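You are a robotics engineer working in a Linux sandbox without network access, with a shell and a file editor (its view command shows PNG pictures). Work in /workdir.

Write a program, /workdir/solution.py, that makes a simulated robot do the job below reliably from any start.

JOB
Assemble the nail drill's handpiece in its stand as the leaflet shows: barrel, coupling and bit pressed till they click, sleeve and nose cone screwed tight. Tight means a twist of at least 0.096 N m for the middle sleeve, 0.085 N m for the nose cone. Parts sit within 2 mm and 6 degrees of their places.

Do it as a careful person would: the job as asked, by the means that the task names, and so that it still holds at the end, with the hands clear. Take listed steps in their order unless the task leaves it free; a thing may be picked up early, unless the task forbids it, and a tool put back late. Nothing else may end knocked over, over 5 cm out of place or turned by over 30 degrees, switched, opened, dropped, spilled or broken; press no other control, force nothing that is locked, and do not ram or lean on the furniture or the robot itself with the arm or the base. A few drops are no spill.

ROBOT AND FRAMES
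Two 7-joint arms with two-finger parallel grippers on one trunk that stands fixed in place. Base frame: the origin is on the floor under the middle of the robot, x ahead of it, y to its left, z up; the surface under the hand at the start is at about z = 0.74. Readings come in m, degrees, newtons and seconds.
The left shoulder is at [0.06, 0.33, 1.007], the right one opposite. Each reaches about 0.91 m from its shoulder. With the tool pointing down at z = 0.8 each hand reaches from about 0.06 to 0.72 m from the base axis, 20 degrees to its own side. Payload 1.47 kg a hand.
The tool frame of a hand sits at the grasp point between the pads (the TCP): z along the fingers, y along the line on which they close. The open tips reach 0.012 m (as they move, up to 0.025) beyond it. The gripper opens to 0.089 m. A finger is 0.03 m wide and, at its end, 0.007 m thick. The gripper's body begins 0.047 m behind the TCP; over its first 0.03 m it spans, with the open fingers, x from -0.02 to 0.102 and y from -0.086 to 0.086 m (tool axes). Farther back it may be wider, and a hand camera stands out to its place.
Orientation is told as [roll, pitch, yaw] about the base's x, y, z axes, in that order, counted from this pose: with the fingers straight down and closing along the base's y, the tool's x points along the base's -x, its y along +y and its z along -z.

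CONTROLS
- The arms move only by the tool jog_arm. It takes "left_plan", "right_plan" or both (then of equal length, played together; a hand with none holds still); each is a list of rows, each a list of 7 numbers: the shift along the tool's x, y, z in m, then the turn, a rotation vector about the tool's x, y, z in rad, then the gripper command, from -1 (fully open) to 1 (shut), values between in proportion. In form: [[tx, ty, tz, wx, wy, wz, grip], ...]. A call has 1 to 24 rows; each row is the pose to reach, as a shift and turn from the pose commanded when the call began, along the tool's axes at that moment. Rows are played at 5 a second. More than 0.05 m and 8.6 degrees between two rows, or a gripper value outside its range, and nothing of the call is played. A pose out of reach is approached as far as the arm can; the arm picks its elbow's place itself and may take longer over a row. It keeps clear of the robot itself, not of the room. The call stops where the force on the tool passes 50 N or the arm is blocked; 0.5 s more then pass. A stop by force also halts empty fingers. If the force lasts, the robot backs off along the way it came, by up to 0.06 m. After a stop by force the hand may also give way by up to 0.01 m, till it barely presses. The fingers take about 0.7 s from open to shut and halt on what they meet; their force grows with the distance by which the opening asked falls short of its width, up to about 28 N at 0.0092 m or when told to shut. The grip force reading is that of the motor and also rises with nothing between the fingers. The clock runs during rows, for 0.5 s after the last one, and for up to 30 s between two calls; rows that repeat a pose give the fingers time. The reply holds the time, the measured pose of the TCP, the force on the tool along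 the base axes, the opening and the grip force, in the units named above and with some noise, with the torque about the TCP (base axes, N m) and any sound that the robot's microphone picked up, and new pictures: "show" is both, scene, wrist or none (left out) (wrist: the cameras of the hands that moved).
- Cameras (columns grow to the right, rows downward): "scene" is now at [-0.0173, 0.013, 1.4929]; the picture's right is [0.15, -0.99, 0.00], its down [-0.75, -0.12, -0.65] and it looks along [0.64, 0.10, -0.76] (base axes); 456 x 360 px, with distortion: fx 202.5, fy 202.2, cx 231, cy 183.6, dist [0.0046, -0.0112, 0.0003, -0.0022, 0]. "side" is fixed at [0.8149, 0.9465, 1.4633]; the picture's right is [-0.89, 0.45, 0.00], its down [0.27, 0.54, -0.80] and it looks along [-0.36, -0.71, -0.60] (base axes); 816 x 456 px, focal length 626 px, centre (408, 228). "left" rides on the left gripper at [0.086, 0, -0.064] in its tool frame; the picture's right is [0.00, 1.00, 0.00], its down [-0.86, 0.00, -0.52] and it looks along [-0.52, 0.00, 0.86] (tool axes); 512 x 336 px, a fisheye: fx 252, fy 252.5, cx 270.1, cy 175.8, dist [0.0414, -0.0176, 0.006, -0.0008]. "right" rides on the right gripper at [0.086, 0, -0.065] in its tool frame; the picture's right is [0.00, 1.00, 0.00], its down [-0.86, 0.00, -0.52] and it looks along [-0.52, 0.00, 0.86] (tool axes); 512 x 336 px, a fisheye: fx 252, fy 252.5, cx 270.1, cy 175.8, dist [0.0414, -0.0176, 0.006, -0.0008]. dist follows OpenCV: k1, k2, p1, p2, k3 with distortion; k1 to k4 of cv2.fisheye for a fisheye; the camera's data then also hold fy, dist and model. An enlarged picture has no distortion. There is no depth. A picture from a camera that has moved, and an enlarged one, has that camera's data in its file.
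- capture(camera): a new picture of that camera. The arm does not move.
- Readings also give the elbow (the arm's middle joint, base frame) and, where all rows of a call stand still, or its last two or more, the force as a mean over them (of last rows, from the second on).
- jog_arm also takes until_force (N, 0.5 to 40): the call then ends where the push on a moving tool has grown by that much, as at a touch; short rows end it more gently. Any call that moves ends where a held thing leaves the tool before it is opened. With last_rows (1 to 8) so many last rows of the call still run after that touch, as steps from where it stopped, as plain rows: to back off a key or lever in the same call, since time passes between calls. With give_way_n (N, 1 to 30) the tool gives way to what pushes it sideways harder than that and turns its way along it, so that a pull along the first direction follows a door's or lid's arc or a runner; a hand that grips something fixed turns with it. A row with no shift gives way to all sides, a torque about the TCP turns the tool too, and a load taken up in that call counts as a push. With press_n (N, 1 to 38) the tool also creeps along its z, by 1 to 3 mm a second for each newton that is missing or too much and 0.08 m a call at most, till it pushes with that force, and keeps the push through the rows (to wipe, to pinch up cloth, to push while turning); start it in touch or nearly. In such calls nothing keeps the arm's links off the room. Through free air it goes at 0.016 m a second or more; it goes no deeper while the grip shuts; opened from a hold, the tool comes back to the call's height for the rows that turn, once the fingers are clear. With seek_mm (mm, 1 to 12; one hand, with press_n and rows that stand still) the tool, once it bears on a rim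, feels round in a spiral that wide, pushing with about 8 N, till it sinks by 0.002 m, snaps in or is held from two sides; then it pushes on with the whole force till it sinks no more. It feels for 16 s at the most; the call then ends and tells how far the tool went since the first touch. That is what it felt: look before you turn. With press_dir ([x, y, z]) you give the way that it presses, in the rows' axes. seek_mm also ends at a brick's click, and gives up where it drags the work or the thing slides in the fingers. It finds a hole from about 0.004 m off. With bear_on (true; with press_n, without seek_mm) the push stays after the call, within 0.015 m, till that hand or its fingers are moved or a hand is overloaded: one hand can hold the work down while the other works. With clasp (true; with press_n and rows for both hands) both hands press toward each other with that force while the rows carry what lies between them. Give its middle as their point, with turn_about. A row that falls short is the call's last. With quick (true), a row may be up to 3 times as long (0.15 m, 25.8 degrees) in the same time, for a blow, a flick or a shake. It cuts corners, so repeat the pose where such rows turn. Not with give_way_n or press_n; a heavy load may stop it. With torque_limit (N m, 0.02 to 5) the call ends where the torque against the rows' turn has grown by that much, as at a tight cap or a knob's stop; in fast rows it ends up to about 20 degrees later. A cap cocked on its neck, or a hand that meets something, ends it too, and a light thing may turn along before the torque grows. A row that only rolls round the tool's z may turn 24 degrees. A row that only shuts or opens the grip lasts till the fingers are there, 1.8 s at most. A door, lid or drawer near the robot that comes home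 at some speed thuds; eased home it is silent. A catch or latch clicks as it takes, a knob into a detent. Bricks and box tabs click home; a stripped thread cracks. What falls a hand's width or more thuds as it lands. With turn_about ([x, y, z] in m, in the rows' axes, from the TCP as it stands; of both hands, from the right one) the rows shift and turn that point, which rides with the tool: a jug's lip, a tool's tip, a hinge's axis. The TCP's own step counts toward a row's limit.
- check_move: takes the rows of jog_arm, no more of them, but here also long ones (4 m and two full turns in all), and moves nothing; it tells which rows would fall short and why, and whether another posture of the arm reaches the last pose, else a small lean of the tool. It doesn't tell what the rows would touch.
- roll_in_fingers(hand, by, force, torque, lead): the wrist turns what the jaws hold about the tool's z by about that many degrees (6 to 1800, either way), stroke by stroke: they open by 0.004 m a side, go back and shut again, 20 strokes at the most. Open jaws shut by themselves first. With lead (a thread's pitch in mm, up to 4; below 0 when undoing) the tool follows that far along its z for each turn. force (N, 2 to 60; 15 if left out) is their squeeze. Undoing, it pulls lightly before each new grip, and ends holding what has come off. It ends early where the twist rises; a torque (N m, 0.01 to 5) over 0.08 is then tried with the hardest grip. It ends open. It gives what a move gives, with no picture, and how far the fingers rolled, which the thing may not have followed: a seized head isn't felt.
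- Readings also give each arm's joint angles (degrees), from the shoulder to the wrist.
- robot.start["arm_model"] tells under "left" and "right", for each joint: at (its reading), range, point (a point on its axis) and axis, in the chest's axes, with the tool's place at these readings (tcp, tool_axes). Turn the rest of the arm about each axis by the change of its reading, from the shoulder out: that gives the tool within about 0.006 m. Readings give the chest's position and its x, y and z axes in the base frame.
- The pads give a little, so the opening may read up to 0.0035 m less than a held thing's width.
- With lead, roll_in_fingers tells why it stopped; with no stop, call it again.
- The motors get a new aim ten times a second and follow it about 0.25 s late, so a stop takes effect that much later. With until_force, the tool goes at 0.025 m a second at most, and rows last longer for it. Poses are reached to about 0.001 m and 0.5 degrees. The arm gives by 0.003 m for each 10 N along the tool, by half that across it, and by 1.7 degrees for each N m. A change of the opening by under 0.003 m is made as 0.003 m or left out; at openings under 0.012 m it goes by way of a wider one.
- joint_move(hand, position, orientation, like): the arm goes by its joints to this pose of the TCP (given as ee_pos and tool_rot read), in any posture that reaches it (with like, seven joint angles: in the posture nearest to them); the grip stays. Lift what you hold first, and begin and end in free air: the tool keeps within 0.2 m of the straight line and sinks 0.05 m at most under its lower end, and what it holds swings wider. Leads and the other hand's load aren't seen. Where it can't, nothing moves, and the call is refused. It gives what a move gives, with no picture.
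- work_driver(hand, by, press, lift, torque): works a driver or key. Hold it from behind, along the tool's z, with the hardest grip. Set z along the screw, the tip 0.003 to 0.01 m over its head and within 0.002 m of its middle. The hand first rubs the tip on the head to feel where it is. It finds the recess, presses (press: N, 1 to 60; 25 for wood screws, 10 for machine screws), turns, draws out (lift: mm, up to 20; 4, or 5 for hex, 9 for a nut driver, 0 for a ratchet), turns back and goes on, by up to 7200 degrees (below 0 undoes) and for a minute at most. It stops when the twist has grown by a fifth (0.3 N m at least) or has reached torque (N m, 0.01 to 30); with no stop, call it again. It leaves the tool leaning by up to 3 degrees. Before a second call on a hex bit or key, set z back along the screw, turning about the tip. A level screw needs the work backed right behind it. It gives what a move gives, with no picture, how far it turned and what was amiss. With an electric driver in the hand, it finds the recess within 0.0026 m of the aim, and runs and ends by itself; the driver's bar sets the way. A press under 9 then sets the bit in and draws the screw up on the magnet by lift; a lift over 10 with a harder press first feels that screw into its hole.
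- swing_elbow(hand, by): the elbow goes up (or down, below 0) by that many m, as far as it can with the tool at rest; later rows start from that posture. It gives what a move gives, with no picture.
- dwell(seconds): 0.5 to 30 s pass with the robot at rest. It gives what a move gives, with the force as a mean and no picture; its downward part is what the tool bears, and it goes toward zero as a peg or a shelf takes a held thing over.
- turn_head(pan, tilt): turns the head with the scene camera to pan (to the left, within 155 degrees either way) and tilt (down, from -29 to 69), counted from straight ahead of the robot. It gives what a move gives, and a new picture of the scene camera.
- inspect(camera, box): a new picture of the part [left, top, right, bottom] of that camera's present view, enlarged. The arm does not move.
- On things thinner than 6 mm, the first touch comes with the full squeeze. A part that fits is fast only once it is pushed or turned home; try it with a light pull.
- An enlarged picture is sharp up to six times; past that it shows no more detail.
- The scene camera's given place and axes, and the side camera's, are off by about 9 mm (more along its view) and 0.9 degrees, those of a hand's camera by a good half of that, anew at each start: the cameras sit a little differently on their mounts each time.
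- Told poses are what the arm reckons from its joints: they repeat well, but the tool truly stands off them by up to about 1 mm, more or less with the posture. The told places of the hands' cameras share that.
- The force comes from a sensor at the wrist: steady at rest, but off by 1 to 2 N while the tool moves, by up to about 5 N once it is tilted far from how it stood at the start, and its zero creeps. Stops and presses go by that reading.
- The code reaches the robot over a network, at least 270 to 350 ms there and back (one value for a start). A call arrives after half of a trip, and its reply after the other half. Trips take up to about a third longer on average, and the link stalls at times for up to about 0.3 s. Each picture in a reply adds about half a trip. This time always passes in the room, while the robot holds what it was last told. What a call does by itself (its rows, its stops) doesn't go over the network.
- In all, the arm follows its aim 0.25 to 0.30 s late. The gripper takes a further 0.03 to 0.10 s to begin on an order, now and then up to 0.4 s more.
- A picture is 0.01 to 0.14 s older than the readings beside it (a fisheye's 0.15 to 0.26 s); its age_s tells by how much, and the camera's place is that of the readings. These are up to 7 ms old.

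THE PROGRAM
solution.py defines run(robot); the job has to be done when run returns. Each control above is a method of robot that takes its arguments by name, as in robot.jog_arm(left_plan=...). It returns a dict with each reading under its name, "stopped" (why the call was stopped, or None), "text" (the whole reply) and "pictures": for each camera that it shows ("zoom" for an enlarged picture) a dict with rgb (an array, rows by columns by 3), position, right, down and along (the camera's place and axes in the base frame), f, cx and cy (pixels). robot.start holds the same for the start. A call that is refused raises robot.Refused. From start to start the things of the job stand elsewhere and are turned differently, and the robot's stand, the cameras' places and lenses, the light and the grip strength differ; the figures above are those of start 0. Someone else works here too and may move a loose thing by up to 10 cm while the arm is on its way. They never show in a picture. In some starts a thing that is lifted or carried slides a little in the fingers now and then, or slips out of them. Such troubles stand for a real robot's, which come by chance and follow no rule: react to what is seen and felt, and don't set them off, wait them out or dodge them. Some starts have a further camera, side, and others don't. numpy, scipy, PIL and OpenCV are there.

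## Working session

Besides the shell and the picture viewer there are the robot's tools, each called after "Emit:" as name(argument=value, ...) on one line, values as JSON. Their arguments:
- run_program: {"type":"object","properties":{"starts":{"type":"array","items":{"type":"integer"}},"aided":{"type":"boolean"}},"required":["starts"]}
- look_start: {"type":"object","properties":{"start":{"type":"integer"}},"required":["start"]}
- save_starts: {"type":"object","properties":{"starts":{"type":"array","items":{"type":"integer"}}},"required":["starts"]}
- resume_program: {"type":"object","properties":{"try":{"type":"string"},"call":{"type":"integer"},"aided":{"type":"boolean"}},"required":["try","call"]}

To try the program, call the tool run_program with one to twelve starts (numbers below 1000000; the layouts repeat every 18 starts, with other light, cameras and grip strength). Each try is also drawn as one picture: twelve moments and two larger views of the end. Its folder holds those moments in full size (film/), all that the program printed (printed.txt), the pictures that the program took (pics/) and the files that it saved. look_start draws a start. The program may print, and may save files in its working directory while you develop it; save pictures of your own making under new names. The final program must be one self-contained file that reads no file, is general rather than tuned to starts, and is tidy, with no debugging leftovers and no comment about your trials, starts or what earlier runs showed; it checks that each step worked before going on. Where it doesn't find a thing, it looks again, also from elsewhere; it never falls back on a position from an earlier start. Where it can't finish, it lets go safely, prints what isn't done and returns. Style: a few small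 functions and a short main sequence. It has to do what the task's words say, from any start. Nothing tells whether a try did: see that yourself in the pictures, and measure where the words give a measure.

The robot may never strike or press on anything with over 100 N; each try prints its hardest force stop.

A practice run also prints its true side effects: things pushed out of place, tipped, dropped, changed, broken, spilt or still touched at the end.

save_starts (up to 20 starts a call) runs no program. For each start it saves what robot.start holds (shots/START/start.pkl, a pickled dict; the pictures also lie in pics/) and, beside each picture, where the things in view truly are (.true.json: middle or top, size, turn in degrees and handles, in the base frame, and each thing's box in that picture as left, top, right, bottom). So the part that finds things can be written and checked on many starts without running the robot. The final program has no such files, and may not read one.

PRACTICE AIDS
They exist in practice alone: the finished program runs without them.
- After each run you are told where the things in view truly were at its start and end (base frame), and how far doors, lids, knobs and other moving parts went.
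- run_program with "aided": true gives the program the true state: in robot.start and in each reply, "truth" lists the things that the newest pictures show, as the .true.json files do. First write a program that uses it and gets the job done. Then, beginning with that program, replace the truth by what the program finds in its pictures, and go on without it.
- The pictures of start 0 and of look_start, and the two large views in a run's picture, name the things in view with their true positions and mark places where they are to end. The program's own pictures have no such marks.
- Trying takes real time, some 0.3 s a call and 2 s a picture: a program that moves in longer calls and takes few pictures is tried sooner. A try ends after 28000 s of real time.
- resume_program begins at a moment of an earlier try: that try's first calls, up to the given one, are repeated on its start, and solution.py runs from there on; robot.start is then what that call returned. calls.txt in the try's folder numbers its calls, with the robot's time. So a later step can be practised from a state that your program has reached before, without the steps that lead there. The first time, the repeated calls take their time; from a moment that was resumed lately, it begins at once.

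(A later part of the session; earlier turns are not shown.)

```bash
cd /workdir && cat dev/45_scene.py dev/50_seeing.py
```

```text
# ---------------------------------------------------------------- finding things in pictures

def placements(xs, ys, z, yaws=(0,)):
    poses = np.repeat([turn(UP, yaw) for yaw in yaws], len(xs) * len(ys), 0)
    poses[:, :3, 3] = np.tile(grid(xs, ys, [z]), (len(yaws), 1))
    return poses


def best_placement(view, feature, inside, outside, poses):
    """Of many poses, the one that best puts some points where a feature of the picture is high and others where it is low."""
    feature = cv2.GaussianBlur(feature.astype(np.float32), (0, 0), 1.5)
    high, low = (sample(feature, view.pixels(apply(poses, points))) for points in (inside, outside))
    return poses[np.sqrt(np.clip(high - low, 0, None) * (high * low != 0)).mean(1).argmax()]


def slid(view, part, where, reach):
    """The level shift of a pose, within some reach, that best suits a view, led by its score."""
    steps = np.arange(-reach, reach, 2 * MM)
    shifts = grid(steps, steps, *[[0]] * 4)
    match = Match(view, *part.outline(where, view.eye, count=120), part.middle(where))
    scores = match.sums(shifts, 4 * MM * np.eye(6)[:2]) / max(match.count, 20)
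    return scores.max(), pose(shifts[scores.argmax(), :3]) @ where


def cloth(view, scale):
    """The pixels of a heap of pink cloth, at a scale in pixels to the millimetre."""
    red, green, blue = np.moveaxis((view.rgb + 5) / view.white, 2, 0)
    mask = binary_fill_holes((red > 1.12 * green) & (blue > 1.02 * green)).astype(np.uint8)
    for operation, size in ((cv2.MORPH_CLOSE, 12), (cv2.MORPH_OPEN, 34), (cv2.MORPH_DILATE, 6)):
        mask = cv2.morphologyEx(mask, operation, disc(size * scale))
    return mask


def disc(size):
    return cv2.getStructuringElement(cv2.MORPH_ELLIPSE, (int(size) | 1,) * 2)


def white_in(view, bench):
    """The colour in which a camera sees white, judged from the board."""
    colours = view.colours(apply(bench.board, grid(*np.outer(BOARD[:2] - 0.01, np.linspace(-1, 1, 30)), [0])))
    return np.sqrt(3) * unit(np.median(unit(colours[colours.all(1)]), 0) / BOARD_TINT)


def read_scene(view, bench):
    """Places the board, the stand, the leaflet and any heap of cloth roughly, and tells whether their outlines are there."""
    red, _, blue = np.moveaxis(np.log(view.rgb + 5), 2, 0)
    xs, ys, yaws = np.arange(0.42, 0.8, 0.01), np.arange(-0.3, 0.35, 0.01), range(-20, 21, 4)
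    board = best_placement(view, blue - red, rim(BOARD, -0.014), rim(BOARD, 0.014), placements(xs, ys, bench.table + 2 * BOARD[2], yaws))
    board, board_score = fit_lines(BOARD_LINES, board, [view], 0.004, 1.5)
    leaflet = best_placement(view, blue, *(apply(LEAFLET_LEAN, rim(LEAFLET, gap)) for gap in (-0.012, 0.012)),
                             placements(xs[:25] - xs[0] + board[0, 3] + 0.08, ys, bench.table, yaws))
    leaflet, leaflet_score = fit_lines(LEAFLET_LINES, leaflet, [view], 0.006, 2)
    anchors = apply(board, grid(np.arange(-0.16, 0.17, 0.08), np.arange(-0.24, 0.25, 0.08), [STAND_FOOT]))
    stand = max((slid(view, STAND, pose(anchor), 0.045) for anchor in anchors), key=first)[1]
    stand, stand_score = fit(STAND, stand, [view], 0.003, rise=1e-4)
    say('  scene', board_score, leaflet_score, stand_score)
    if min(board_score, leaflet_score, stand_score) < 0.1:
        return False
    bench.board, bench.leaflet, bench.stand = board, leaflet, stand
    view.white = white_in(view, bench)
    ground, scale = view.ground(bench.table + 0.055), MM * view.focal / norm(board[:3, 3] - view.eye)
    depth = cv2.distanceTransform(cloth(view, scale) & (ground[..., 0] < 0.95), cv2.DIST_L2, 5)
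    middle = ground.reshape(-1, 3)[depth.argmax()]
    radius = depth.max() * norm(middle - view.eye) / view.focal
    bench.clutter = [Solid(pose([*middle[:2], bench.table]), share * radius, height)
                     for share, height in ((1, 0.04), (0.87, 0.07), (0.72, 0.1), (0.55, 0.13)) if radius > 0.04]
    return True


def lumps(view, bench, hand):
    """Places in a view from above where edges of all directions meet that no known thing accounts for,
    each with its strength. Thin bright lettering is rubbed out first."""
    ground, middle = view.ground(bench.table + 0.018), len(view.rgb) // 2
    scale = MM * view.focal / norm(ground[middle, middle] - view.eye)
    rubbed = cv2.morphologyEx(view.rgb, cv2.MORPH_OPEN, disc(3.6 * scale))
    vectors = edge_vectors(np.where((view.rgb - rubbed).min(2, keepdims=True) > 0.5 * np.ptp(view.rgb - rubbed, axis=2)[..., None],
                                    rubbed, view.rgb))
    vectors /= (norm(vectors, axis=2) + 5)[..., None]
    known = [solid for solid in bench.things() if solid not in bench.clutter]
    known += [Solid(pose(corner), 4 * MM, 9 * MM) for corner in apply(bench.board, rim(BOARD, 0, 1))]
    vectors[view.cover(known, 2.5 * MM) | view.cover(hand, 6 * MM) | (cloth(view, scale) > 0)] = 0
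    mixed = (cv2.GaussianBlur(norm(vectors, axis=2), (0, 0), 8 * scale)
             - norm(cv2.GaussianBlur(vectors, (0, 0), 8 * scale), axis=2)).astype(np.float32)
    peaks = (mixed == cv2.dilate(mixed, np.ones((int(25 * scale),) * 2))) & (mixed > 0.12)
    peaks &= (ground[..., 0] > 0.3) & (abs(ground[..., 1]) < 0.62)
    return sorted(zip(mixed[peaks], ground[peaks]), key=first, reverse=True)


def resting(part, axis, floor):
    """A part's pose with its middle over a point of the floor and its lowest edge on that."""
    radii, heights = part.section.T
    lowest = (heights * axis[2] - radii * norm(axis[:2])).min()
    return along(floor - lowest * UP - axis * [1, 1, 0] * part.length / 2, axis)


def flipped(part, where):
    return where @ pose([0, 0, part.length]) @ turn([1, 0, 0], 180)


def judged(bench, part, where, views, shift, tilt, apparent):
    """A part's pose fitted to the views, led by a score for its outline and its colour."""
    blinds = [solid for solid in bench.things(part) if solid.distance(part.middle(where)) < 0.06]
    where, score = fit(part, where, views, shift, tilt, blinds=blinds, apparent=apparent, rounds=18)
    return score * part.likeness(where, views, blinds), part, where


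def weight(guess):
    """A guess's score, favouring a large part over a small one that fits a piece of it."""
    score, part, _ = guess
    return score * (part.length + 2 * part.radius) ** 0.25


def guesses(bench, part, view, place):
    """The likeliest poses in one view of a part near a place: standing, lying or leaning."""
    floor, short = bench.floor(place), part.length < 0.035
    lying = [apply(turn(np.cross(view.eye - place, axis), dip), axis)
             for axis in map(heading, range(0, 360, 12 if short else 6)) for dip in (-18, 0, 18)]
    leaning = [heading(azimuth, 62) for azimuth in range(0, 360, 45) if short]
    starts = []
    for axes, reach, count in (([UP, -UP], 0.03, 2), (lying, part.length / 2 + 0.012, 4), (leaning, 0.025, 1)):
        found = sorted((slid(view, part, resting(part, axis, floor), reach) for axis in axes), key=first)[-60:]
        found.sort(key=lambda guess: guess[0] * part.likeness(guess[1], [view], []))
        starts += [where for _, where in found[-count:]]
    return [judged(bench, part, where, [view], 0.007, 14, 0.0015) for where in starts]


def holder_guesses(bench, views, place):
    """The poses in which parts would stand in or on their holders near a place."""
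    return [judged(bench, part, pose(bench.holder(part) + rise * MM * UP), views, 0.002, 4, 0.0015)
            for part in LEAFLET_ORDER if part not in bench.fitted and norm((bench.holder(part) - place)[:2]) < 0.03
            for rise in (0, HOLDERS[part][3])]


def sinking(bench, part, where):
    """How far a part seems to sink into the table or the board."""
    return max(0, -min(solid.distance(apply(where, rings(part.section, 30))).min() for solid in bench.surfaces()))


def right_way_round(where, view):
    """Above zero if the end of the coupling that a view shows has the bore that a pose has there, wide or narrow.
    The wide one is darker than its mouth nearly all round."""
    facing = unit(view.eye - where[:3, 3]) @ where[:3, 2]
    middles = grid(*[np.arange(-1.2, 1.3, 0.4)] * 2, [17 if facing > 0 else 1])[:, None]
    bore, mouth = (sample(view.rgb[..., 1], view.pixels(apply(where, MM * (middles + rings([(radius, 0)], 24))))) + 9
                   for radius in (2.8, 4.4))
    return facing ** 3 * (np.percentile(np.log(mouth / bore), 35, axis=1).max() - 0.5)


def confirmed(bench, found, views):
    """The best of the guesses, either way round and at any depth along the first view's line of sight."""
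    def likely(guess):
        return weight(guess) * np.clip(1.3 - sinking(bench, *guess[1:]) / 0.008, 0.3, 1)

    found, tried = sorted(found, key=weight), []
    rivals = {guess[1]: guess for guess in found[:-2] if guess[1] is not found[-1][1]}
    for _, part, where in found[-2:] + sorted(rivals.values(), key=weight)[-2:]:
        sight = unit(part.middle(where) - views[0].eye)
        tried += [judged(bench, part, pose(depth * sight) @ start, views, 0.004, 8, 0.002)
                  for start in (where, flipped(part, where)) for depth in (-0.008, 0, 0.008)]
    _, part, where = max(tried, key=likely)
    fine = [judged(bench, part, start, views, 0.0007, 2, 0.0005) for start in (where, flipped(part, where)) * 2]
    confirmed.tried = tried + fine
    score, part, where = max(fine, key=likely)
    if part is COUPLING and sum(right_way_round(where, view) for view in views) < 0:
        where = flipped(part, where)
    return score, part, where


# ---------------------------------------------------------------- looking

def park(arm, bench):
    """Takes a hand back to its own side, out of the other's way and of the head's view."""
    if norm((arm.tool - arm.rest)[:3, 3]) > 0.01:
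        arm.reach([arm.rest], bench.solids())


def aim(arm, bench, target, directions, distance, costs=0.0, subject=None, headroom=0.0):
    """Points a hand's camera at a target from the easiest of some directions that leave the view of it free."""
    rays = target + np.array(directions)[:, None] * np.linspace(0.025, distance, 40)[:, None]
    free = clearance(bench.things(subject) + arm.other.solids(), rays, 0.0)
    costs = costs + np.clip(3 - free / 0.005, 0, 9)
    goals = np.array([arm.looks(target, direction, distance) for direction in directions])
    arm.reach(goals.reshape(-1, 4, 4), bench.solids() + [bench.layer(headroom)], np.repeat(costs, goals.shape[1]), room=0.015)


def look(arm, bench, target, directions, distance, size, costs=0.0, subject=None):
    """A picture of a target, taken from over the height of any part that has not been found yet."""
    park(arm.other, bench)
    aim(arm, bench, target, directions, distance, costs, subject, headroom=0.07)
    return arm.picture(target, size)


def look_down(arm, bench, target, size):
    return look(arm, bench, target, [heading(azimuth, 76) for azimuth in (180, 135, 225)], 1.15 * size, size)


def overview(rig, bench):
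    """Reads the layout of the table with the head's camera."""
    for arm in rig.arms:
        park(arm, bench)
    for pan in (0, 15, -15):
        shot = rig.call("turn_head", pan=pan, tilt=48)["pictures"]["scene"]
        bounds = View(shot).pixels([(0.55, 0.6, bench.table), (0.55, -0.6, bench.table), (0.3, 0, bench.table), (1.05, 0, 1.05)])
        box = np.clip([bounds.min(0), bounds.max(0)], 0, shot["rgb"].shape[1::-1]).astype(int).ravel().tolist()
        if read_scene(View(rig.call("inspect", camera="scene", box=box)["pictures"]["zoom"]), bench):
            return
    raise Trouble("the lesson board, the stand and the leaflet were not all seen")


def calibrate(rig, bench):
    """Finds how the hands' cameras sit on their mounts, and where the stand is, from views all round the stand."""
    def misfits(guess):
        seen = np.array([tool @ twist(guess[6 * hand:]) @ stand for hand, tool, stand in sightings])
        return np.r_[(seen[:, :3, 3] - guess[12:]).ravel() / (0.6 * MM), seen[:, :2, 2].ravel() / 0.003,
                     guess[:12] / np.repeat([0.005, 0.009] * 2, 3)]

    sightings = []
    for hand, arm in enumerate(rig.arms):
        count = 0
        for azimuth, elevation, distance in ((0, 70, 0.3), (90, 45, 0.22), (20, 42, 0.2), (60, 28, 0.23), (0, 21, 0.26)):
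            directions = [heading(180 - arm.side * (azimuth + off), elevation + up) for up in (0, 8) for off in (0, -12, 12)]
            view = look(arm, bench, STAND.middle(bench.stand), directions, distance, 0.16 if count else 0.32, [0, 0.5, 0.5, 2, 2, 2], STAND)
            rough = bench.stand if count else slid(view, STAND, bench.stand, 0.11)[1]
            where, score = max((fit(STAND, rough, [view], shift, 0.6, blinds=bench.stack(STAND), rounds=21)
                                for shift in (0.003, 0.006, 0.012)), key=last)
            say('  calib', arm.name, azimuth, elevation, where[:3, 3], score)
            if score > 0.25:
                sightings.append((hand, arm.tool, inverse(arm.tool @ arm.mount_error) @ where))
                solution = least_squares(misfits, np.r_[np.zeros(12), where[:3, 3]], loss="soft_l1", x_scale=0.005).x
                arm.mount_error, bench.stand, count = twist(solution[6 * hand:]), pose(solution[12:]), count + 1
        if count < 4:
            raise Trouble("the stand was not seen well enough")
    rig.left.mount_error = twist(solution)
    say('  calibrated', solution, abs(misfits(solution)[:3 * len(sightings)] * 0.6).max())


def get_bearings(rig, bench):
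    """Finds the stand, the board and the leaflet: roughly with the head, then closely with each hand."""
    TAG[0] = 'scene'
    overview(rig, bench)
    TAG[0] = 'calib'
    before, views = bench.stand, []
    calibrate(rig, bench)
    error = bench.stand @ inverse(before)
    bench.table, bench.board, bench.leaflet = bench.table + error[2, 3], error @ bench.board, error @ bench.leaflet
    bench.clutter = [Solid(error @ solid.where, *solid.half) for solid in bench.clutter]
    TAG[0] = 'board'
    for arm in rig.arms[::-1]:
        views.append(look_down(arm, bench, apply(bench.board, [0.04, arm.side * 0.17, 0]), 0.3))
        arm.white = white_in(views[-1], bench)
        say('  white', arm.white)
    for lines, shifts in ((BOARD_LINES, (2, 3, 5)), (HOLDER_LINES, (1, 2, 3)), (BOARD_LINES, (0.5,))):
        bench.board = max((fit_lines(lines, bench.board, views, shift * MM, shift / 5) for shift in shifts), key=last)[0]
    bench.leaflet = fit_lines(LEAFLET_LINES, bench.leaflet, views, 0.004, 1)[0]


def nearer(rig, place):
    return rig.left if place[1] > 0 else rig.right


def close_look(arm, bench, target, directions, size, costs=0.0, subject=None):
    """A picture of a loose part, in which cloth and the known things count for nothing."""
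    view = look(arm, bench, target, directions, 0.2, size, costs, subject)
    known = [solid for solid in bench.things()[1:] if solid not in bench.clutter and max(solid.half) > 5 * MM]
    view.ignored = view.cover(known, MM) | (cloth(view, MM * view.focal / 0.2) > 0)
    return view


def examine(arm, bench, place):
    """Tells from two close views which part is at a place, if any, and notes its pose."""
    TAG[0] = 'examine'; NOTE.update(place=place, loose={p.name: w for p, w in bench.loose.items()})
    view = close_look(arm, bench, place, [heading(azimuth, 58) for azimuth in range(0, 360, 30)], 0.14)
    found = [guess for part in LEAFLET_ORDER if part not in bench.fitted for guess in guesses(bench, part, view, place)]
    score, part, where = max(found + holder_guesses(bench, [view], place), key=weight)
    say('  examine', arm.name, place, part.name, score)
    if score < 0.16:
        return
    sides = np.array([heading(azimuth, elevation) for azimuth in range(0, 360, 30) for elevation in (32, 44)])
    costs = 8 * (sides @ unit(view.eye - place)) ** 4 + 4 * sides[:, 2] + 3 * (1 - abs(sides @ where[:3, 2])) * (part is COUPLING)
    TAG[0] = 'second'
    views = [view, close_look(arm, bench, part.middle(where), sides, 0.1, costs, part)]
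    score, part, where = confirmed(bench, found + holder_guesses(bench, views, place), views)
    tell_found(score, part, where, confirmed.tried)
    if score > (0.35 if part in bench.loose else part.clear):
        where = flipped(part, where) if part is RING and where[2, 2] < 0 else where
        bench.loose[part] = pose(sinking(bench, part, where) * UP) @ where
        bench.clutter = [solid for solid in bench.clutter if solid.distance(part.middle(where)) > 0.025]


def cocked(part, where):
    """A pose on the stack and, for a part so short that it can sit askew there, the same leaning every way."""
    azimuths = range(0, 360, 45) if part.length < 2 * part.radius else []
    return [where] + [pose(2 * MM * UP) @ where @ turn(heading(azimuth), 18) for azimuth in azimuths]


def loosen(arm, bench, part):
    """Notes how a part that sits wrongly on the stack lies there, so that it will be taken off again."""
    where = pose(bench.on_axis(bench.fitted.pop(part)))
    views = [close_look(arm, bench, part.middle(where), [heading(180 - arm.side * (azimuth + off), elevation) for off in (0, -15, 15)], 0.1)
             for azimuth, elevation in ((0, 55), (80, 25))]
    score, _, seen = confirmed(bench, [judged(bench, part, start, views, 0.002, 8, 0.002) for start in cocked(part, where)], views)
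    say('  loosen', score, (seen - where)[:3, 3] * 1e3, seen[:3, 2])
    if score > 0.19:
        bench.loose[part] = seen
    else:
        bench.lose(part, where[:3, 3])


def survey(rig, bench, stations, least):
    """The places, strongest first, where pictures from over some stations show something unknown."""
    for station in stations:
        arm = nearer(rig, station)
        TAG[0] = 'survey'; NOTE.update(loose={p.name: w for p, w in bench.loose.items()})
        with contextlib.suppress(Trouble):
            found = lumps(look_down(arm, bench, station, 0.28), bench, hand_solids(arm.tool, arm.opening))
            say('  survey', station, [round(float(s), 2) for s, _ in found[:8]])
            yield from (place for strength, place in found if strength > least)


def leads(rig, bench, wanted):
    """Where to look for parts: where they last were, round the board, on their holders, and all over the table."""
    latest = [bench.lost[part] for part in wanted if part in bench.lost]
    close = apply(bench.board, [(x * side, y, 0) for y, side in ((-0.33, 1), (-0.11, -1), (0.11, 1), (0.33, -1)) for x in (-0.1, 0.1)])
    wide = grid([0.42, 0.6, 0.78], np.arange(-0.5, 0.51, 0.2), [bench.table])
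    if latest:
        close, wide = (sorted(stations, key=lambda station: norm(station - latest[0])) for stations in (close, wide))
    yield from latest
    yield from survey(rig, bench, latest, 0.19)
    yield from survey(rig, bench, close, 0.27)
    yield from (bench.holder(part) + 0.015 * UP for part in wanted if part not in bench.loose)
    yield from survey(rig, bench, wide, 0.2)


def search(rig, bench, wanted):
    """Looks until the wanted parts are found or no place is left to look at."""
    tried = []
    for place in leads(rig, bench, wanted):
        known = [solid for part, where in bench.loose.items() for solid in part.solids(where)]
        if clearance(known, place[None, None], 0)[0] > 0.008 and sum(norm(place - other) < 0.015 for other in tried) < 2:
            tried.append(place)
            with contextlib.suppress(Trouble):
                examine(nearer(rig, place), bench, place)
        if all(part in bench.loose for part in wanted):
            return
```

```bash
cd /workdir && cat dev/60_grasp.py dev/hooks.py dev/main.py dev/off.py dev/v.sh dev/s.sh; ls /tmp/*.py
```

```text
# ---------------------------------------------------------------- grasps

# How the open fingers may come down round a part: the gap on either side and the shift to one side in mm, and a cost.
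# A shift lets a finger pass between a lying part and something next to it.
ENTRIES = np.array([(4.5, 0, 0), (2, 0, 0.8), (4.5, 3.5, 1.3), (4.5, -3.5, 1.3), (4.5, 5.5, 2.5), (4.5, -5.5, 2.5)])


def grasps(part, slants):
    """Ways to take a part between the pads: tool poses in the part's frame, the kind of each (its slant to the
    part's axis and the camera's side), and a cost that is low for a long hold well inside the pads."""
    found, tip = [], fingertip(2 * part.radius)
    heights = np.arange(*part.grip, 0.25 * MM)
    for kind, (slant, roll) in enumerate(itertools.product(slants, (0, 180))):
        axes = turn([0, 1, 0], 180 - slant) @ turn(UP, roll)
        step = np.clip(part.length / 16, 0.7 * MM, 3 * MM)
        for height, depth in grid(np.arange(part.grip[0] - 9 * MM, part.grip[1] + 11 * MM, step), [1.5, 2.5, 4, 6, 9, 13] if slant else [0]):
            tool = pose([0, 0, height]) @ axes @ pose([0, 0, depth * MM - tip])
            x, _, z = apply(inverse(tool), np.outer(heights, UP)).T
            inside = np.minimum.reduce([15 * MM - abs(x), tip - z, z - tip + 36 * MM, (tip - z + 12.6 * MM - abs(x)) / 1.41])
            hold = 0.25 * MM * (inside > 0.7 * MM).sum()
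            if hold >= min(7 * MM, 0.4 * (part.grip[1] - part.grip[0])) and inside.max() > min(2.4 * MM, 0.4 * part.radius):
                hidden = max(0.0, 8 * MM - heights[inside > 0].min())
                cost = 8 * MM / min(hold, 22 * MM) + 2 * MM / min(inside.max(), 7 * MM) + 90 * hidden + slant / 150
                found.append((tool, kind, cost))
    return [np.array(column) for column in zip(*found)]


def hand_room(tools, opening, solids, near):
    """The clearance of the fingers at many tool poses near one point, and that of the rest of the hand, less a margin."""
    close = [solid for solid in solids if solid.distance(near) < 0.11]
    fingers = finger_balls(opening)
    return np.minimum(clearance(close, apply(tools, fingers[:, :3]), fingers[:, 3]),
                      clearance(solids, apply(tools, HAND_BALLS[:, :3]), HAND_BALLS[:, 3]) - 6 * MM)


def spins(where, azimuths):
    """The same body of revolution, turned about its axis."""
    return np.array([where @ turn(UP, azimuth) for azimuth in azimuths])


def plan_grasp(arm, bench, part, docks, drop, slack, slants, dock_cost=None):
    """The cheapest grasp that suits both where the part lies and one of the docks, the poses in which it may be put
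    down. Gives the cost, the tool's pose for picking, and the opening to come with."""
    where, solids, width = bench.loose[part], bench.solids(without=part), part.width
    relations, kinds, costs = grasps(part, slants)
    room = np.minimum(*(hand_room(pose(slack * UP) @ docks[0] @ relations, opening, solids, docks[0][:3, 3])
                        for opening in (width - MM, width + 3 * MM)))
    costs = costs + np.where(room > 0.7 * MM, 1.5 * MM / np.clip(room, 0.7 * MM, 4 * MM), np.inf)
    options, entries = [], ENTRIES if abs(where[2, 2]) < 0.5 else ENTRIES[:2]
    for kind in np.unique(kinds[np.isfinite(costs)]):
        usable = np.flatnonzero((kinds == kind) & np.isfinite(costs))
        goals = docks @ relations[usable[costs[usable].argmin()]]
        strain = np.maximum(*(arm.chain.postures(pose(up * UP) @ goals, solids)[1] for up in (0, drop)))
        strain += dock_cost(arm, goals) if dock_cost else 0
        docking = strain[hand_room(goals, width, solids, docks[0][:3, 3]) > -slack].min(initial=np.inf)
        for spin in spins(along(where[:3, 3], where[:3, 2], UP + [0.01, 0, 0]), range(0, 360, 10)) if docking < np.inf else []:
            tools = spin @ relations[usable]
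            if tools[0, 2, 2] < -0.25:
                shifted = np.array([tools @ pose([0, aside * MM, 0]) for _, aside, _ in entries])
                openings = width + 2 * MM * entries[:, 0]
                rooms = np.array([hand_room(*entry, solids, where[:3, 3]) for entry in zip(shifted, openings)])
                totals = np.where(rooms > 0.8 * MM, costs[usable] + 3 * MM / np.clip(rooms, 0.8 * MM, 4 * MM) + entries[:, 2:], np.inf)
                best = np.unravel_index(totals.argmin(), totals.shape)
                options.append((totals[best] + 0.5 * docking, shifted[best], openings[best[0]]))
    options = [option for option in options if option[0] < np.inf]
    if not options:
        return np.inf, None, None
    totals, tools, openings = (np.array(column) for column in zip(*options))
    totals += 0.5 * arm.chain.postures(tools, solids)[1] + 0.3 * RANDOM.random(len(totals))
    totals += 1.5 * sum(norm(tools - tool, axis=(1, 2)) < 0.45 for tool in bench.shunned)
    for best in np.argsort(totals)[:np.isfinite(totals).sum()]:
        way = tools[best] @ np.array([pose([0, 0, -back]) for back in (0.005, 0.012, 0.025, 0.04, 0.06)])
        if hand_room(way, openings[best], solids, where[:3, 3]).min() > 0.5 * MM and arm.chain.postures(way[-1:], solids)[1] < np.inf:
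            return totals[best], tools[best], openings[best]
    return np.inf, None, None


def sprawl(arm, tools):
    """A cost for tool poses over the stack that is low where the hand leaves the other one a view across it."""
    wanted = heading(180 - arm.side * 50)
    return 4 * (tools[:, :3, 1] @ wanted) ** 2 + 1 - (tools[:, :3, :3] @ [0.3, 0, -1]) @ wanted


def docks_at(place):
    return spins(pose(place), range(0, 360, 15))


def free_spot(bench, part):
    """A clear place on the table in front of the board that both hands reach."""
    spots = apply(bench.board, grid(np.arange(-0.22, -0.149, 0.02), np.arange(-0.2, 0.21, 0.02), [0.02]))
    others = [solid for other, where in bench.loose.items() if other is not part for solid in other.solids(where)]
    costs = norm(spots[:, :2] - [0.45, 0], axis=1) - 5 * np.minimum(clearance(others, spots[:, None], 0), 0.09)
    return np.r_[spots[costs.argmin(), :2], bench.table]


def lying_docks(bench, part, rolls):
    """Poses of a part that lies on a free spot with its top toward the robot."""
    poses = [resting(part, axis, free_spot(bench, part)) for axis in map(heading, (180, 150, 210, 120, 240))]
    return np.array([along(where[:3, 3], where[:3, 2], -UP) @ turn(UP, roll) for roll in rolls for where in poses])


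def standing_docks(bench, part):
    """Poses of a part that stands on a free spot, if it is stout enough for that."""
    return docks_at(free_spot(bench, part)) if part.length < 8 * part.radius else []


def plan_pick(rig, bench, part, detour):
    """The arm and the grasp for taking a part to the stack or, where none suits both ends of that way, for putting it
    on a free spot, at the cost of a detour. Gives the docks on that spot too, or None."""
    lying, standing = lying_docks(bench, part, (0, -25, 25)), standing_docks(bench, part)
    routes = [(0, None, (docks_at(bench.on_axis(part.seat)), bench.drop(part), part.slack, (0, 7, 15, 30, 45, 60, 70, 80, 90), sprawl)),
              (detour, lying, (lying, 0.04, 0, (45, 60, 75, 90, 105, 120, 135)))]
    if len(standing):
        routes.append((detour + 2, standing, (standing, 0.04, 0, (0, 15, 30, 45))))
    best = (np.inf,)
    for extra, docks, terms in routes:
        for arm in rig.arms if best[0] > extra + 3 else []:
            cost, *grasp = plan_grasp(arm, bench, part, *terms)
            say('  plan', arm.name, extra, cost)
            if cost + extra < best[0]:
                best = (cost + extra, arm, grasp, docks)
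    if best[0] == np.inf:
        bench.lose(part, part.middle(bench.loose[part]))
        raise Trouble(f"no way was found to take the {part.name}")
    return best[1:]

import pickle, time, traceback
_out = open('out.txt', 'w') if 'NOLOG' not in globals() else None
LOG = []
TRUTH = {}
T0 = time.time()
def say(*a):
    print('%4d' % (time.time() - T0), ' '.join(str(np.round(x, 4).tolist()) if isinstance(x, (np.ndarray, float)) else str(x) for x in a), file=_out, flush=True)
def note_truth(r):
    for t in r.get('truth') or []:
        TRUTH[t['name']] = t
_call = Rig.call
NCALL = [0]
TAG = ['']
NOTE = {}
def call(self, control, **a):
    try:
        r = _call(self, control, **a)
    except Trouble as e:
        say('  !refused', str(e)[:40]); raise
    NCALL[0] += 1
    if r.get('time', 0) > 3200: raise SystemError('time cap')
    note_truth(r)
    extra = [l for l in r['text'].split('\n') if not l.startswith(('left_', 'right_', 'chest', 'head', 'time', 'left joints', 'right joints', 'stops so far', 'hardest press'))]
    if control not in ('inspect', 'capture', 'turn_head', 'check_move') and (extra or r['stopped']):
        say('  #%d' % NCALL[0], control, ' | '.join(extra)[:500])
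    if control == 'inspect':
        shot = dict(r['pictures']['zoom']); shot['png'] = cv2.imencode('.png', shot.pop('rgb'))[1]
        arm = getattr(self, a['camera'], None)
        LOG.append(dict(note=dict(NOTE), tag=TAG[0], n=NCALL[0], cam=a['camera'], box=a['box'], shot=shot, mount=None if arm is None else arm.mount_error, white=None if arm is None else arm.white,
                        tools={x.name: x.tool for x in self.arms}, widths={x.name: x.opening for x in self.arms}, truth=dict(TRUTH)))
    return r
Rig.call = call
JOGS = []
_jog = Arm.jog
def jog(self, *goals, **k):
    before = self.tool
    r = _jog(self, *goals, **k)
    if goals: JOGS.append((self.name, NCALL[0], TAG[0], before, goals[-1], self.tool, k, r['stopped'], self.reading('contact_force'), self.joints))
    return r
Arm.jog = jog
def save_log():
    pickle.dump(JOGS, open('jogs.pkl', 'wb'))
    pickle.dump(LOG, open('log.pkl', 'wb'))
SIZES = {'handpiece stand': 'stand', 'drill motor': 'motor', 'ball bearing': 'bearing', 'chuck spindle': 'spindle', 'lock ring': 'ring', 'handpiece barrel': 'barrel',
         'shaft coupling': 'coupling', 'middle sleeve': 'sleeve', 'nose cone': 'cone', 'carbide barrel bit': 'bit'}
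import io, base64, zlib
def _rebuild(name, state):
    o = globals()[name].__new__(globals()[name]); vars(o).update(state); return o
class _P(pickle.Pickler):
    def persistent_id(s, o):
        if isinstance(o, Part): return 'part:' + o.name
        if isinstance(o, Arm): return 'arm:' + o.name
        if o is Bench or o is Solid or o is View: return 'class:' + o.__name__
def checkpoint(label, rig, bench, **extra):
    start = {k: v for k, v in START[0].items() if k not in ('pictures', 'truth')}
    start.update({k: v for k, v in rig.readings.items() if k not in ('pictures', 'truth')})
    start['pictures'] = {k: {**v, 'rgb': np.zeros(v['rgb'].shape, np.uint8)} for k, v in START[0]['pictures'].items()}
    arms = {a.name: {k: v for k, v in vars(a).items() if k not in ('rig', 'other', 'chain', 'lens')} for a in rig.arms}
    f = io.BytesIO(); pickle.dump((start, NCALL[0], dict(TRUTH)), f); _P(f).dump((bench, arms, extra))
    open('cp_%03d_%s.txt' % (NCALL[0], label.replace(' ', '_')), 'w').write(base64.b64encode(zlib.compress(f.getvalue())).decode())
    say('== checkpoint', NCALL[0], label, 't', rig.readings['time'])
START = [None]
def restore(robot):
    f = io.BytesIO(zlib.decompress(base64.b64decode(STATE))); start, NCALL[0], truth = pickle.load(f); TRUTH.update(truth)
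    START[0] = start
    class Old: pass
    old = Old(); old.start = start
    rig = Rig(old); rig.robot = robot; rig.readings.update(robot.start if robot else {})
    class U(pickle.Unpickler):
        def persistent_load(s, i):
            kind, name = i.split(':')
            if kind == 'class': return globals()[name]
            return getattr(rig, name) if kind == 'arm' else {**{p.name: p for p in LEAFLET_ORDER + [STAND]}, 'sleeve': SLEEVE}[name]
        def find_class(s, module, name):
            return globals()[name] if name in ('Bench', 'Solid', 'View') else super().find_class(module, name)
    bench, arms, extra = U(f).load(); vars(bench).setdefault("shunned", [])
    for a in rig.arms: vars(a).update(arms[a.name])
    return rig, bench, extra
def _reduce_class(cls):
    return cls
LONG = {'handpiece barrel': BARREL, 'drill motor': MOTOR, 'shaft coupling': COUPLING, 'middle sleeve': SLEEVE, 'ball bearing': BEARING,
        'chuck spindle': SPINDLE, 'lock ring': RING, 'nose cone': CONE, 'carbide barrel bit': BIT, 'handpiece stand': STAND}
def true_place(part):
    return np.array(TRUTH[{v: k for k, v in LONG.items()}[part]]['centre'])
def tell_truth(*parts):
    for n, p in LONG.items():
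        if p in parts and n in TRUTH: t = TRUTH[n]; say('   truth', p.name, t['centre'], 'yaw', t.get('yaw'), 'tilt', t.get('tilt'), t.get('foot_top_z'))
def DEBUG(views, items, blinds=()):
    ims = []
    for v in views:
        im = v.rgb.astype(np.uint8)
        for k, (p, w) in enumerate(items):
            pts = p.outline(w, v.eye, list(blinds) + [s for q, u in items if q is not p for s in q.solids(u)])[0]
            for u in v.pixels(pts) if len(pts) else []:
                if 0 <= u[0] < im.shape[1] - 1 and 0 <= u[1] < im.shape[0] - 1: im[int(round(u[1])), int(round(u[0]))] = [(0, 255, 0), (255, 255, 0)][k > 0]
        ims.append(im)
    cv2.imwrite('d_%03d_%s.jpg' % (NCALL[0], TAG[0].replace(' ', '_')), np.hstack(ims)[..., ::-1], [cv2.IMWRITE_JPEG_QUALITY, 92, cv2.IMWRITE_JPEG_SAMPLING_FACTOR, cv2.IMWRITE_JPEG_SAMPLING_FACTOR_444])

def tell_found(score, part, where, tried):
    alt = max([f[0] for f in tried if f[1] is not part] + [0]); flip = max([f[0] for f in tried if f[1] is part and f[2][:3, 2] @ where[:3, 2] < 0] + [0])
    name = {v: k for k, v in LONG.items()}[part]
    err = 'err %.1f tilt %d/%d' % (norm(part.middle(where) - TRUTH[name]['centre']) * 1e3, angle(where[:3, 2], UP), TRUTH[name]['tilt']) if name in TRUTH else ''
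    say('    #%d found %s %.2f alt %.2f flip %.2f' % (NCALL[0], part.name, score, alt, flip), err, part.middle(where).round(3), where[:3, 2].round(2))

_run = run
def run(robot):
    START[0] = robot.start; note_truth(robot.start)
    try:
        _run(robot)
    except Exception:
        say(traceback.format_exc())
    save_log()
import sys,glob,pickle,time,os
os.environ["OMP_NUM_THREADS"]=os.environ["OPENBLAS_NUM_THREADS"]="1"
NOLOG=1
def say(*a): print(*[np.round(x,4).tolist() if isinstance(x,(np.ndarray,float)) else x for x in a])
for _f in sorted(glob.glob('/workdir/dev/[1-8][0-9]_*.py')): exec(compile(open(_f).read(),_f,'exec'))
np.set_printoptions(precision=4,suppress=True,linewidth=200)
def rundir(run):
    r,_,st=str(run).partition('.')
    return glob.glob(f'/workdir/runs/{int(r):03d}_start{st or "*"}')[0]
def load(run):
    d=rundir(run)
    L=pickle.load(open(d+'/log.pkl','rb'))
    for e in L:
        if 'png' in e.get('shot',{}): e['shot']['rgb']=cv2.imdecode(e['shot']['png'],1)
    return L
def view_of(e,mount=None):
    if e['cam']=='scene': return View(e['shot'])
    T=e['tools'][e['cam']]; m=e['mount'] if mount is None else mount
    v=View(e['shot'],T@m@inverse(T)); v.tool=T
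    if e.get('white') is not None: v.white=e['white']
    return v
def draw(v,items,scale=1,crop=None,col=(0,255,0)):
    im=cv2.resize(v.rgb.astype(np.uint8),None,fx=scale,fy=scale,interpolation=cv2.INTER_CUBIC).copy()
    for pts in items:
        if len(pts)==0: continue
        for u in (v.pixels(pts)+0.5)*scale-0.5:
            if 0<=u[0]<im.shape[1]-1 and 0<=u[1]<im.shape[0]-1: im[int(round(u[1])),int(round(u[0]))]=col
    return im
def sheet(ims,cols,path='/tmp/a.png'):
    h=max(i.shape[0] for i in ims);w=max(i.shape[1] for i in ims)
    S=np.zeros((h*((len(ims)+cols-1)//cols),w*cols,3),np.uint8)
    for k,i in enumerate(ims): S[k//cols*h:k//cols*h+i.shape[0],k%cols*w:k%cols*w+i.shape[1]]=i
    cv2.imwrite(path,S[...,::-1])
def circle_map(pairs,rs,zs,half=None):
    "pairs: (view, where)"
    out=0
    for v,W in pairs:
        loc=apply(inverse(W),v.eye); f=np.arctan2(loc[1],loc[0])
        a=f+(np.linspace(-1.45,1.45,40) if half else np.linspace(0,2*np.pi,72,endpoint=False))
        Z,R,A=np.meshgrid(zs,rs,a,indexing='ij')
        P=np.stack([R*np.cos(A),R*np.sin(A),Z],-1).reshape(len(zs),-1,3); Q=np.stack([R*np.cos(A+1e-3),R*np.sin(A+1e-3),Z],-1).reshape(len(zs),-1,3)
        u=v.pixels(apply(W,P)); d=unit(v.pixels(apply(W,Q))-u+1e-12)
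        E=sample(v.edges(0),u); s=E[...,0]*(d[...,1]**2-d[...,0]**2)-2*E[...,1]*d[...,0]*d[...,1]
        out=out+s.reshape(len(zs),len(rs),-1).mean(2)
    return out/len(pairs)
def peaks(M,rs,zs,n=14,thr=0.1):
    D=cv2.dilate(M.astype(np.float32),np.ones((7,7))); i,j=np.where((M.astype(np.float32)>=D)&(M>thr)); o=np.argsort(-M[i,j])[:n]
    return sorted([(round(float(rs[j[k]])*1e3,2),round(float(zs[i[k]])*1e3,2),round(float(M[i[k],j[k]]),2)) for k in o],key=lambda t:t[1])
def score(S,W,v,count=700,blur=0):
    P,D=S.outline(W,v.eye,count=count)
    return (Match(v,P,D,W[:3,3]).sums(np.zeros((1,6)))[0],len(P)) if len(P) else (0,0)
def refine_profile(make,params,pairs,fixed=(),iters=4,steps=(0.8,0.4,0.2,0.1),shift=0.0008,tilt=0.5):
    "make(params)->section"
    params=dict(params)
    def total(p):
        S=Shape(*make(**p)); r=np.array([score(S,W,v) for v,W in pairs]); return r[:,0].sum()/r[:,1].sum()
    for it in range(iters):
        S=Shape(*make(**params)); pairs[:]=[(v,fit(S,W,[v],shift,tilt,rounds=18,tries=500)[0]) for v,W in pairs]
        best=total(params)
        for k in params:
            if k in fixed: continue
            for st in steps[min(it,len(steps)-2):]:
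                for sg in (1,-1):
                    p=dict(params); p[k]=round(p[k]+sg*st,3); s=total(p)
                    if s>best: best,params=s,p; break
    print(round(best,3),make(**params))
    return params
def state(run,call):
    global STATE
    d=rundir(run)
    STATE=open(glob.glob(f'{d}/cp_{call if isinstance(call,str) else "%03d_"%call}*')[0]).read()
    return restore(None)
_say=say
exec(compile(open('/workdir/dev/hooks.py').read(),'hooks','exec'))
say=_say

def bench_of(L):
    b=Bench(); ok=read_scene(view_of(L[0]),b); assert ok
    return b

def saved_bench(n):
    b=Bench(); b.table,b.stand,b.board,b.leaflet,c=pickle.load(open(f'/tmp/b{n}.pkl','rb')); b.clutter=[Solid(w,*h) for w,h in c]; return b
def whites(L,b):
    W={}
    for e in L:
        if e['tag']=='calib': W.setdefault(e['cam'],[]).append(unit(np.median(view_of(e).colours(apply(b.stand,rings([(0.035,0.015),(0.045,0.015)],40))),0))*3**.5)
    W={k:np.median(v,0) for k,v in W.items()}
    for e in L: e['white']=W.get(e['cam'])
    return W
#!/bin/bash
# v.sh run.start from to [extra-exclude]
D=runs/$(printf %03d ${1%.*})_start${1#*.}
sed -n "/$2/,/${3:-XXXX}/p" $D/out.txt | grep -v "\(jog_arm\|joint_move\) stops so far: [0-9]*,\? the hardest at [0-9]* N$\|calib\|survey\|register\|    press\|truth stand\|  plan \|changed by as much\|hardest press of base, trunk or arm so far: [0-9]* N\( | stops so far: [0-9]*\)\?$\|ZZZ${4:+\|$4}" | sed -E 's/([0-9]\.[0-9]{3})[0-9]+/\1/g; s/([0-9]{2}\.[0-9])[0-9]+/\1/g; s/, / /g; s/^ *[0-9]+ +//' | cut -c1-${W:-120}
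#!/bin/bash
# s.sh run : one line per start with its troubles
for d in runs/$(printf %03d $1)_start*; do
echo "${d##*/}: $(grep checkpoint $d/out.txt | tail -1 | sed 's/.*checkpoint//') | leant $(grep -c leant $d/out.txt) refused $(grep -c '!refused' $d/out.txt) thud $(grep -c 'thud' $d/out.txt) | $(grep 'TROUBLE\|Error' $d/out.txt | sed 's/.*TROUBLE //' | uniq -c | sed 's/^ *//' | cut -c1-60 | head -8 | tr '\n' ';')"
done
/tmp/base.py
/tmp/bit.py
/tmp/board.py
/tmp/board2.py
/tmp/board3.py
/tmp/board4.py
/tmp/c1.py
/tmp/c2.py
/tmp/c3.py
/tmp/chk.py
/tmp/cock.py
/tmp/e1.py
/tmp/e14.py
/tmp/e44.py
/tmp/edit.py
/tmp/exp.py
/tmp/mkcases.py
/tmp/over.py
/tmp/over2.py
/tmp/p1.py
/tmp/p2.py
/tmp/p27.py
/tmp/p28.py
/tmp/p29.py
/tmp/p3.py
/tmp/plans.py
/tmp/q1.py
/tmp/q2.py
/tmp/q3.py
/tmp/q4.py
/tmp/q5.py
/tmp/q6.py
/tmp/q7.py
/tmp/q8.py
/tmp/q9.py
/tmp/r1.py
/tmp/r12.py
/tmp/r12b.py
/tmp/r2.py
/tmp/r3.py
/tmp/r30.py
/tmp/r4.py
/tmp/r5.py
/tmp/r6.py
/tmp/r7.py
/tmp/r8.py
/tmp/r9.py
/tmp/reg.py
/tmp/state.py
/tmp/t.py
/tmp/t2.py
/tmp/t3.py
/tmp/t4.py
/tmp/t5.py
/tmp/t6.py
/tmp/tab.py
/tmp/v1.py
/tmp/v2.py
/tmp/v3.py
```

```bash
cd /workdir && W=170 dev/v.sh 29.64 "done lock ring" XXX | head -70; ls runs/029_start64/d_*cone*
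```

```text
== checkpoint 602 done lock ring t 1599.5
examine right [0.649 -0.299 0.757] nose cone 0.244
#613 found nose cone 0.20 alt 0.15 flip 0.09 err 7.8 tilt 24/107 [0.66 -0.304 0.755] [0.26 0.32 0.91]
grasp right 0.034 [[0.0 0.0 -1.0] [-0.0 0.0 0.031]] direct
last look 0.145 [-0.844 -2.933 0.08] 2.401
TROUBLE the nose cone is not where it was
truth nose cone [0.66 -0.311 0.752] yaw -3.0 tilt 107 [0.732 0.772]
examine right [0.66 -0.303 0.754] nose cone 0.261
#628 found nose cone 0.17 alt 0.08 flip 0.09 err 14.7 tilt 72/107 [0.659 -0.297 0.755] [-0.08 0.95 0.3]
examine right [0.664 -0.301 0.757] nose cone 0.224
#638 found nose cone 0.15 alt 0.17 flip 0.09 err 12.3 tilt 29/107 [0.662 -0.302 0.76] [0.28 0.4 0.87]
examine right [0.614 -0.167 0.757] nose cone 0.131
examine right [0.529 -0.197 0.757] bit 0.181
#644 found nose cone 0.20 alt 0.13 flip 0.11 err 182.7 tilt 116/107 [0.528 -0.187 0.778] [0.89 0.0 -0.45]
grasp right 0.034 [[-0.051 -0.983 -0.174] [0.001 0.019 0.017]] direct
last look 0.048 [-1.255 1.013 -0.000] 1.189
TROUBLE the nose cone is not where it was
truth nose cone [0.66 -0.311 0.752] yaw -3.0 tilt 107 [0.732 0.772]
examine right [0.528 -0.187 0.763] bit 0.171
#700 found bit 0.15 alt 0.07 flip 0.14 err 67.1 tilt 90/4 [0.495 -0.182 0.747] [0.01 -1.0 -0.01]
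examine right [0.649 -0.297 0.757] nose cone 0.237
#710 found nose cone 0.14 alt 0.10 flip 0.09 err 16.0 tilt 73/107 [0.659 -0.295 0.756] [-0.11 0.95 0.28]
examine right [0.506 -0.071 0.757] bit 0.169
#718 found bit 0.13 alt 0.09 flip 0.14 err 156.0 tilt 120/4 [0.499 -0.056 0.754] [-0.37 -0.78 -0.5]
examine right [0.610 -0.088 0.757] nose cone 0.147
examine right [0.610 -0.173 0.757] nose cone 0.141
examine right [0.529 -0.195 0.757] nose cone 0.196
#728 found bit 0.13 alt 0.08 flip 0.10 err 70.5 tilt 94/4 [0.497 -0.228 0.742] [-0.02 -1.0 -0.09]
examine right [0.529 -0.129 0.757] bit 0.172
#734 found bit 0.15 alt 0.07 flip 0.11 err 81.1 tilt 107/4 [0.497 -0.148 0.751] [-0.27 -0.91 -0.3]
examine right [0.610 -0.222 0.757] nose cone 0.125
examine left [0.505 0.018 0.757] nose cone 0.242
#749 found nose cone 0.10 alt 0.08 flip 0.08 err 378.1 tilt 71/107 [0.49 0.027 0.768] [-0.95 -0.04 0.31]
examine left [0.51 0.053 0.757] nose cone 0.222
#755 found nose cone 0.12 alt 0.11 flip 0.10 err 395.1 tilt 101/107 [0.519 0.058 0.77] [0.98 -0.03 -0.2]
examine right [0.613 -0.083 0.757] nose cone 0.145
examine right [0.665 -0.307 0.757] nose cone 0.251
#771 found nose cone 0.17 alt 0.14 flip 0.09 err 14.5 tilt 72/107 [0.659 -0.297 0.755] [-0.06 0.95 0.29]
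examine right [0.557 -0.130 0.763] nose cone 0.145
examine left [0.507 0.011 0.757] nose cone 0.236
#801 found nose cone 0.10 alt 0.07 flip 0.08 err 339.6 tilt 70/107 [0.49 -0.017 0.768] [-0.94 -0.09 0.34]
examine right [0.508 -0.065 0.757] nose cone 0.177
#810 found nose cone 0.11 alt 0.12 flip 0.07 err 290.0 tilt 57/107 [0.506 -0.066 0.767] [-0.84 -0.0 0.54]
examine right [0.611 -0.169 0.757] nose cone 0.096
examine right [0.531 -0.114 0.757] bit 0.173
#820 found bit 0.12 alt 0.12 flip 0.10 err 114.8 tilt 117/4 [0.498 -0.103 0.751] [-0.37 0.8 -0.47]
examine right [0.503 -0.038 0.757] nose cone 0.236
#831 found nose cone 0.16 alt 0.09 flip 0.14 err 294.6 tilt 115/107 [0.514 -0.055 0.751] [0.91 -0.02 -0.42]
examine right [0.631 -0.326 0.757] nose cone 0.197
examine right [0.643 -0.294 0.757] nose cone 0.266
#841 found nose cone 0.19 alt 0.15 flip 0.09 err 14.1 tilt 72/107 [0.659 -0.297 0.755] [-0.08 0.95 0.3]
grasp right 0.034 [[0.072 0.495 -0.866] [-0.002 -0.012 0.026]] direct
last look 0.223 [-0.186 0.356 -0.282] 1.015
at grasp [0.286 -0.614 -0.850] [-1.1 -0.4 0.8] None
closed 0.024 28.3 [-1.0 -0.4 0.6]
lifted 0.024 [-0.8 -0.5 0.0]
held [-3.056 -3.526 -12.6] tilt 4.801 score [0.03 0.03 0.06 0.07] off [-4.713 -2.102]
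held [-11.9 -14.9 16.4] tilt 9.010 score [0.03 0.04 0.15 0.08] off [-11.5 -14.2]
held [-1.372 -2.000 -7.344] tilt 1.008 score [0.03 0.04 0.08 0.07] off [-1.696 -1.301]
TROUBLE the nose cone was not made out in the fingers
truth nose cone [0.602 -0.001 0.916] yaw -54.0 tilt 180 [0.901 0.93]
put down [-0.127 -0.057 13.8] [-1.0 -1.2 1.4]
examine right [0.432 -0.001 0.754] nose cone 0.331
#893 found nose cone 0.37 alt 0.06 flip 0.15 err 1.0 tilt 179/180 [0.432 -0.001 0.754] [-0.0 0.0 -1.0]
TROUBLE no way was found to take the nose cone
truth nose cone [0.433 -0.002 0.754] yaw 36.0 tilt 180 [0.74 0.769]
examine right [0.432 -0.001 0.754] nose cone 0.321
#901 found nose cone 0.33 alt 0.07 flip 0.15 err 0.6 tilt 179/180 [0.433 -0.002 0.754] [0.0 -0.0 -1.0]
TROUBLE no way was found to take the nose cone
truth nose cone [0.433 -0.002 0.754] yaw 36.0 tilt 180 [0.74 0.769]
runs/029_start64/d_619_pick_nose_cone.jpg
runs/029_start64/d_647_pick_nose_cone.jpg
runs/029_start64/d_846_pick_nose_cone.jpg
runs/029_start64/d_861_insert_nose_cone.jpg
runs/029_start64/d_867_insert_nose_cone.jpg
runs/029_start64/d_875_insert_nose_cone.jpg
```

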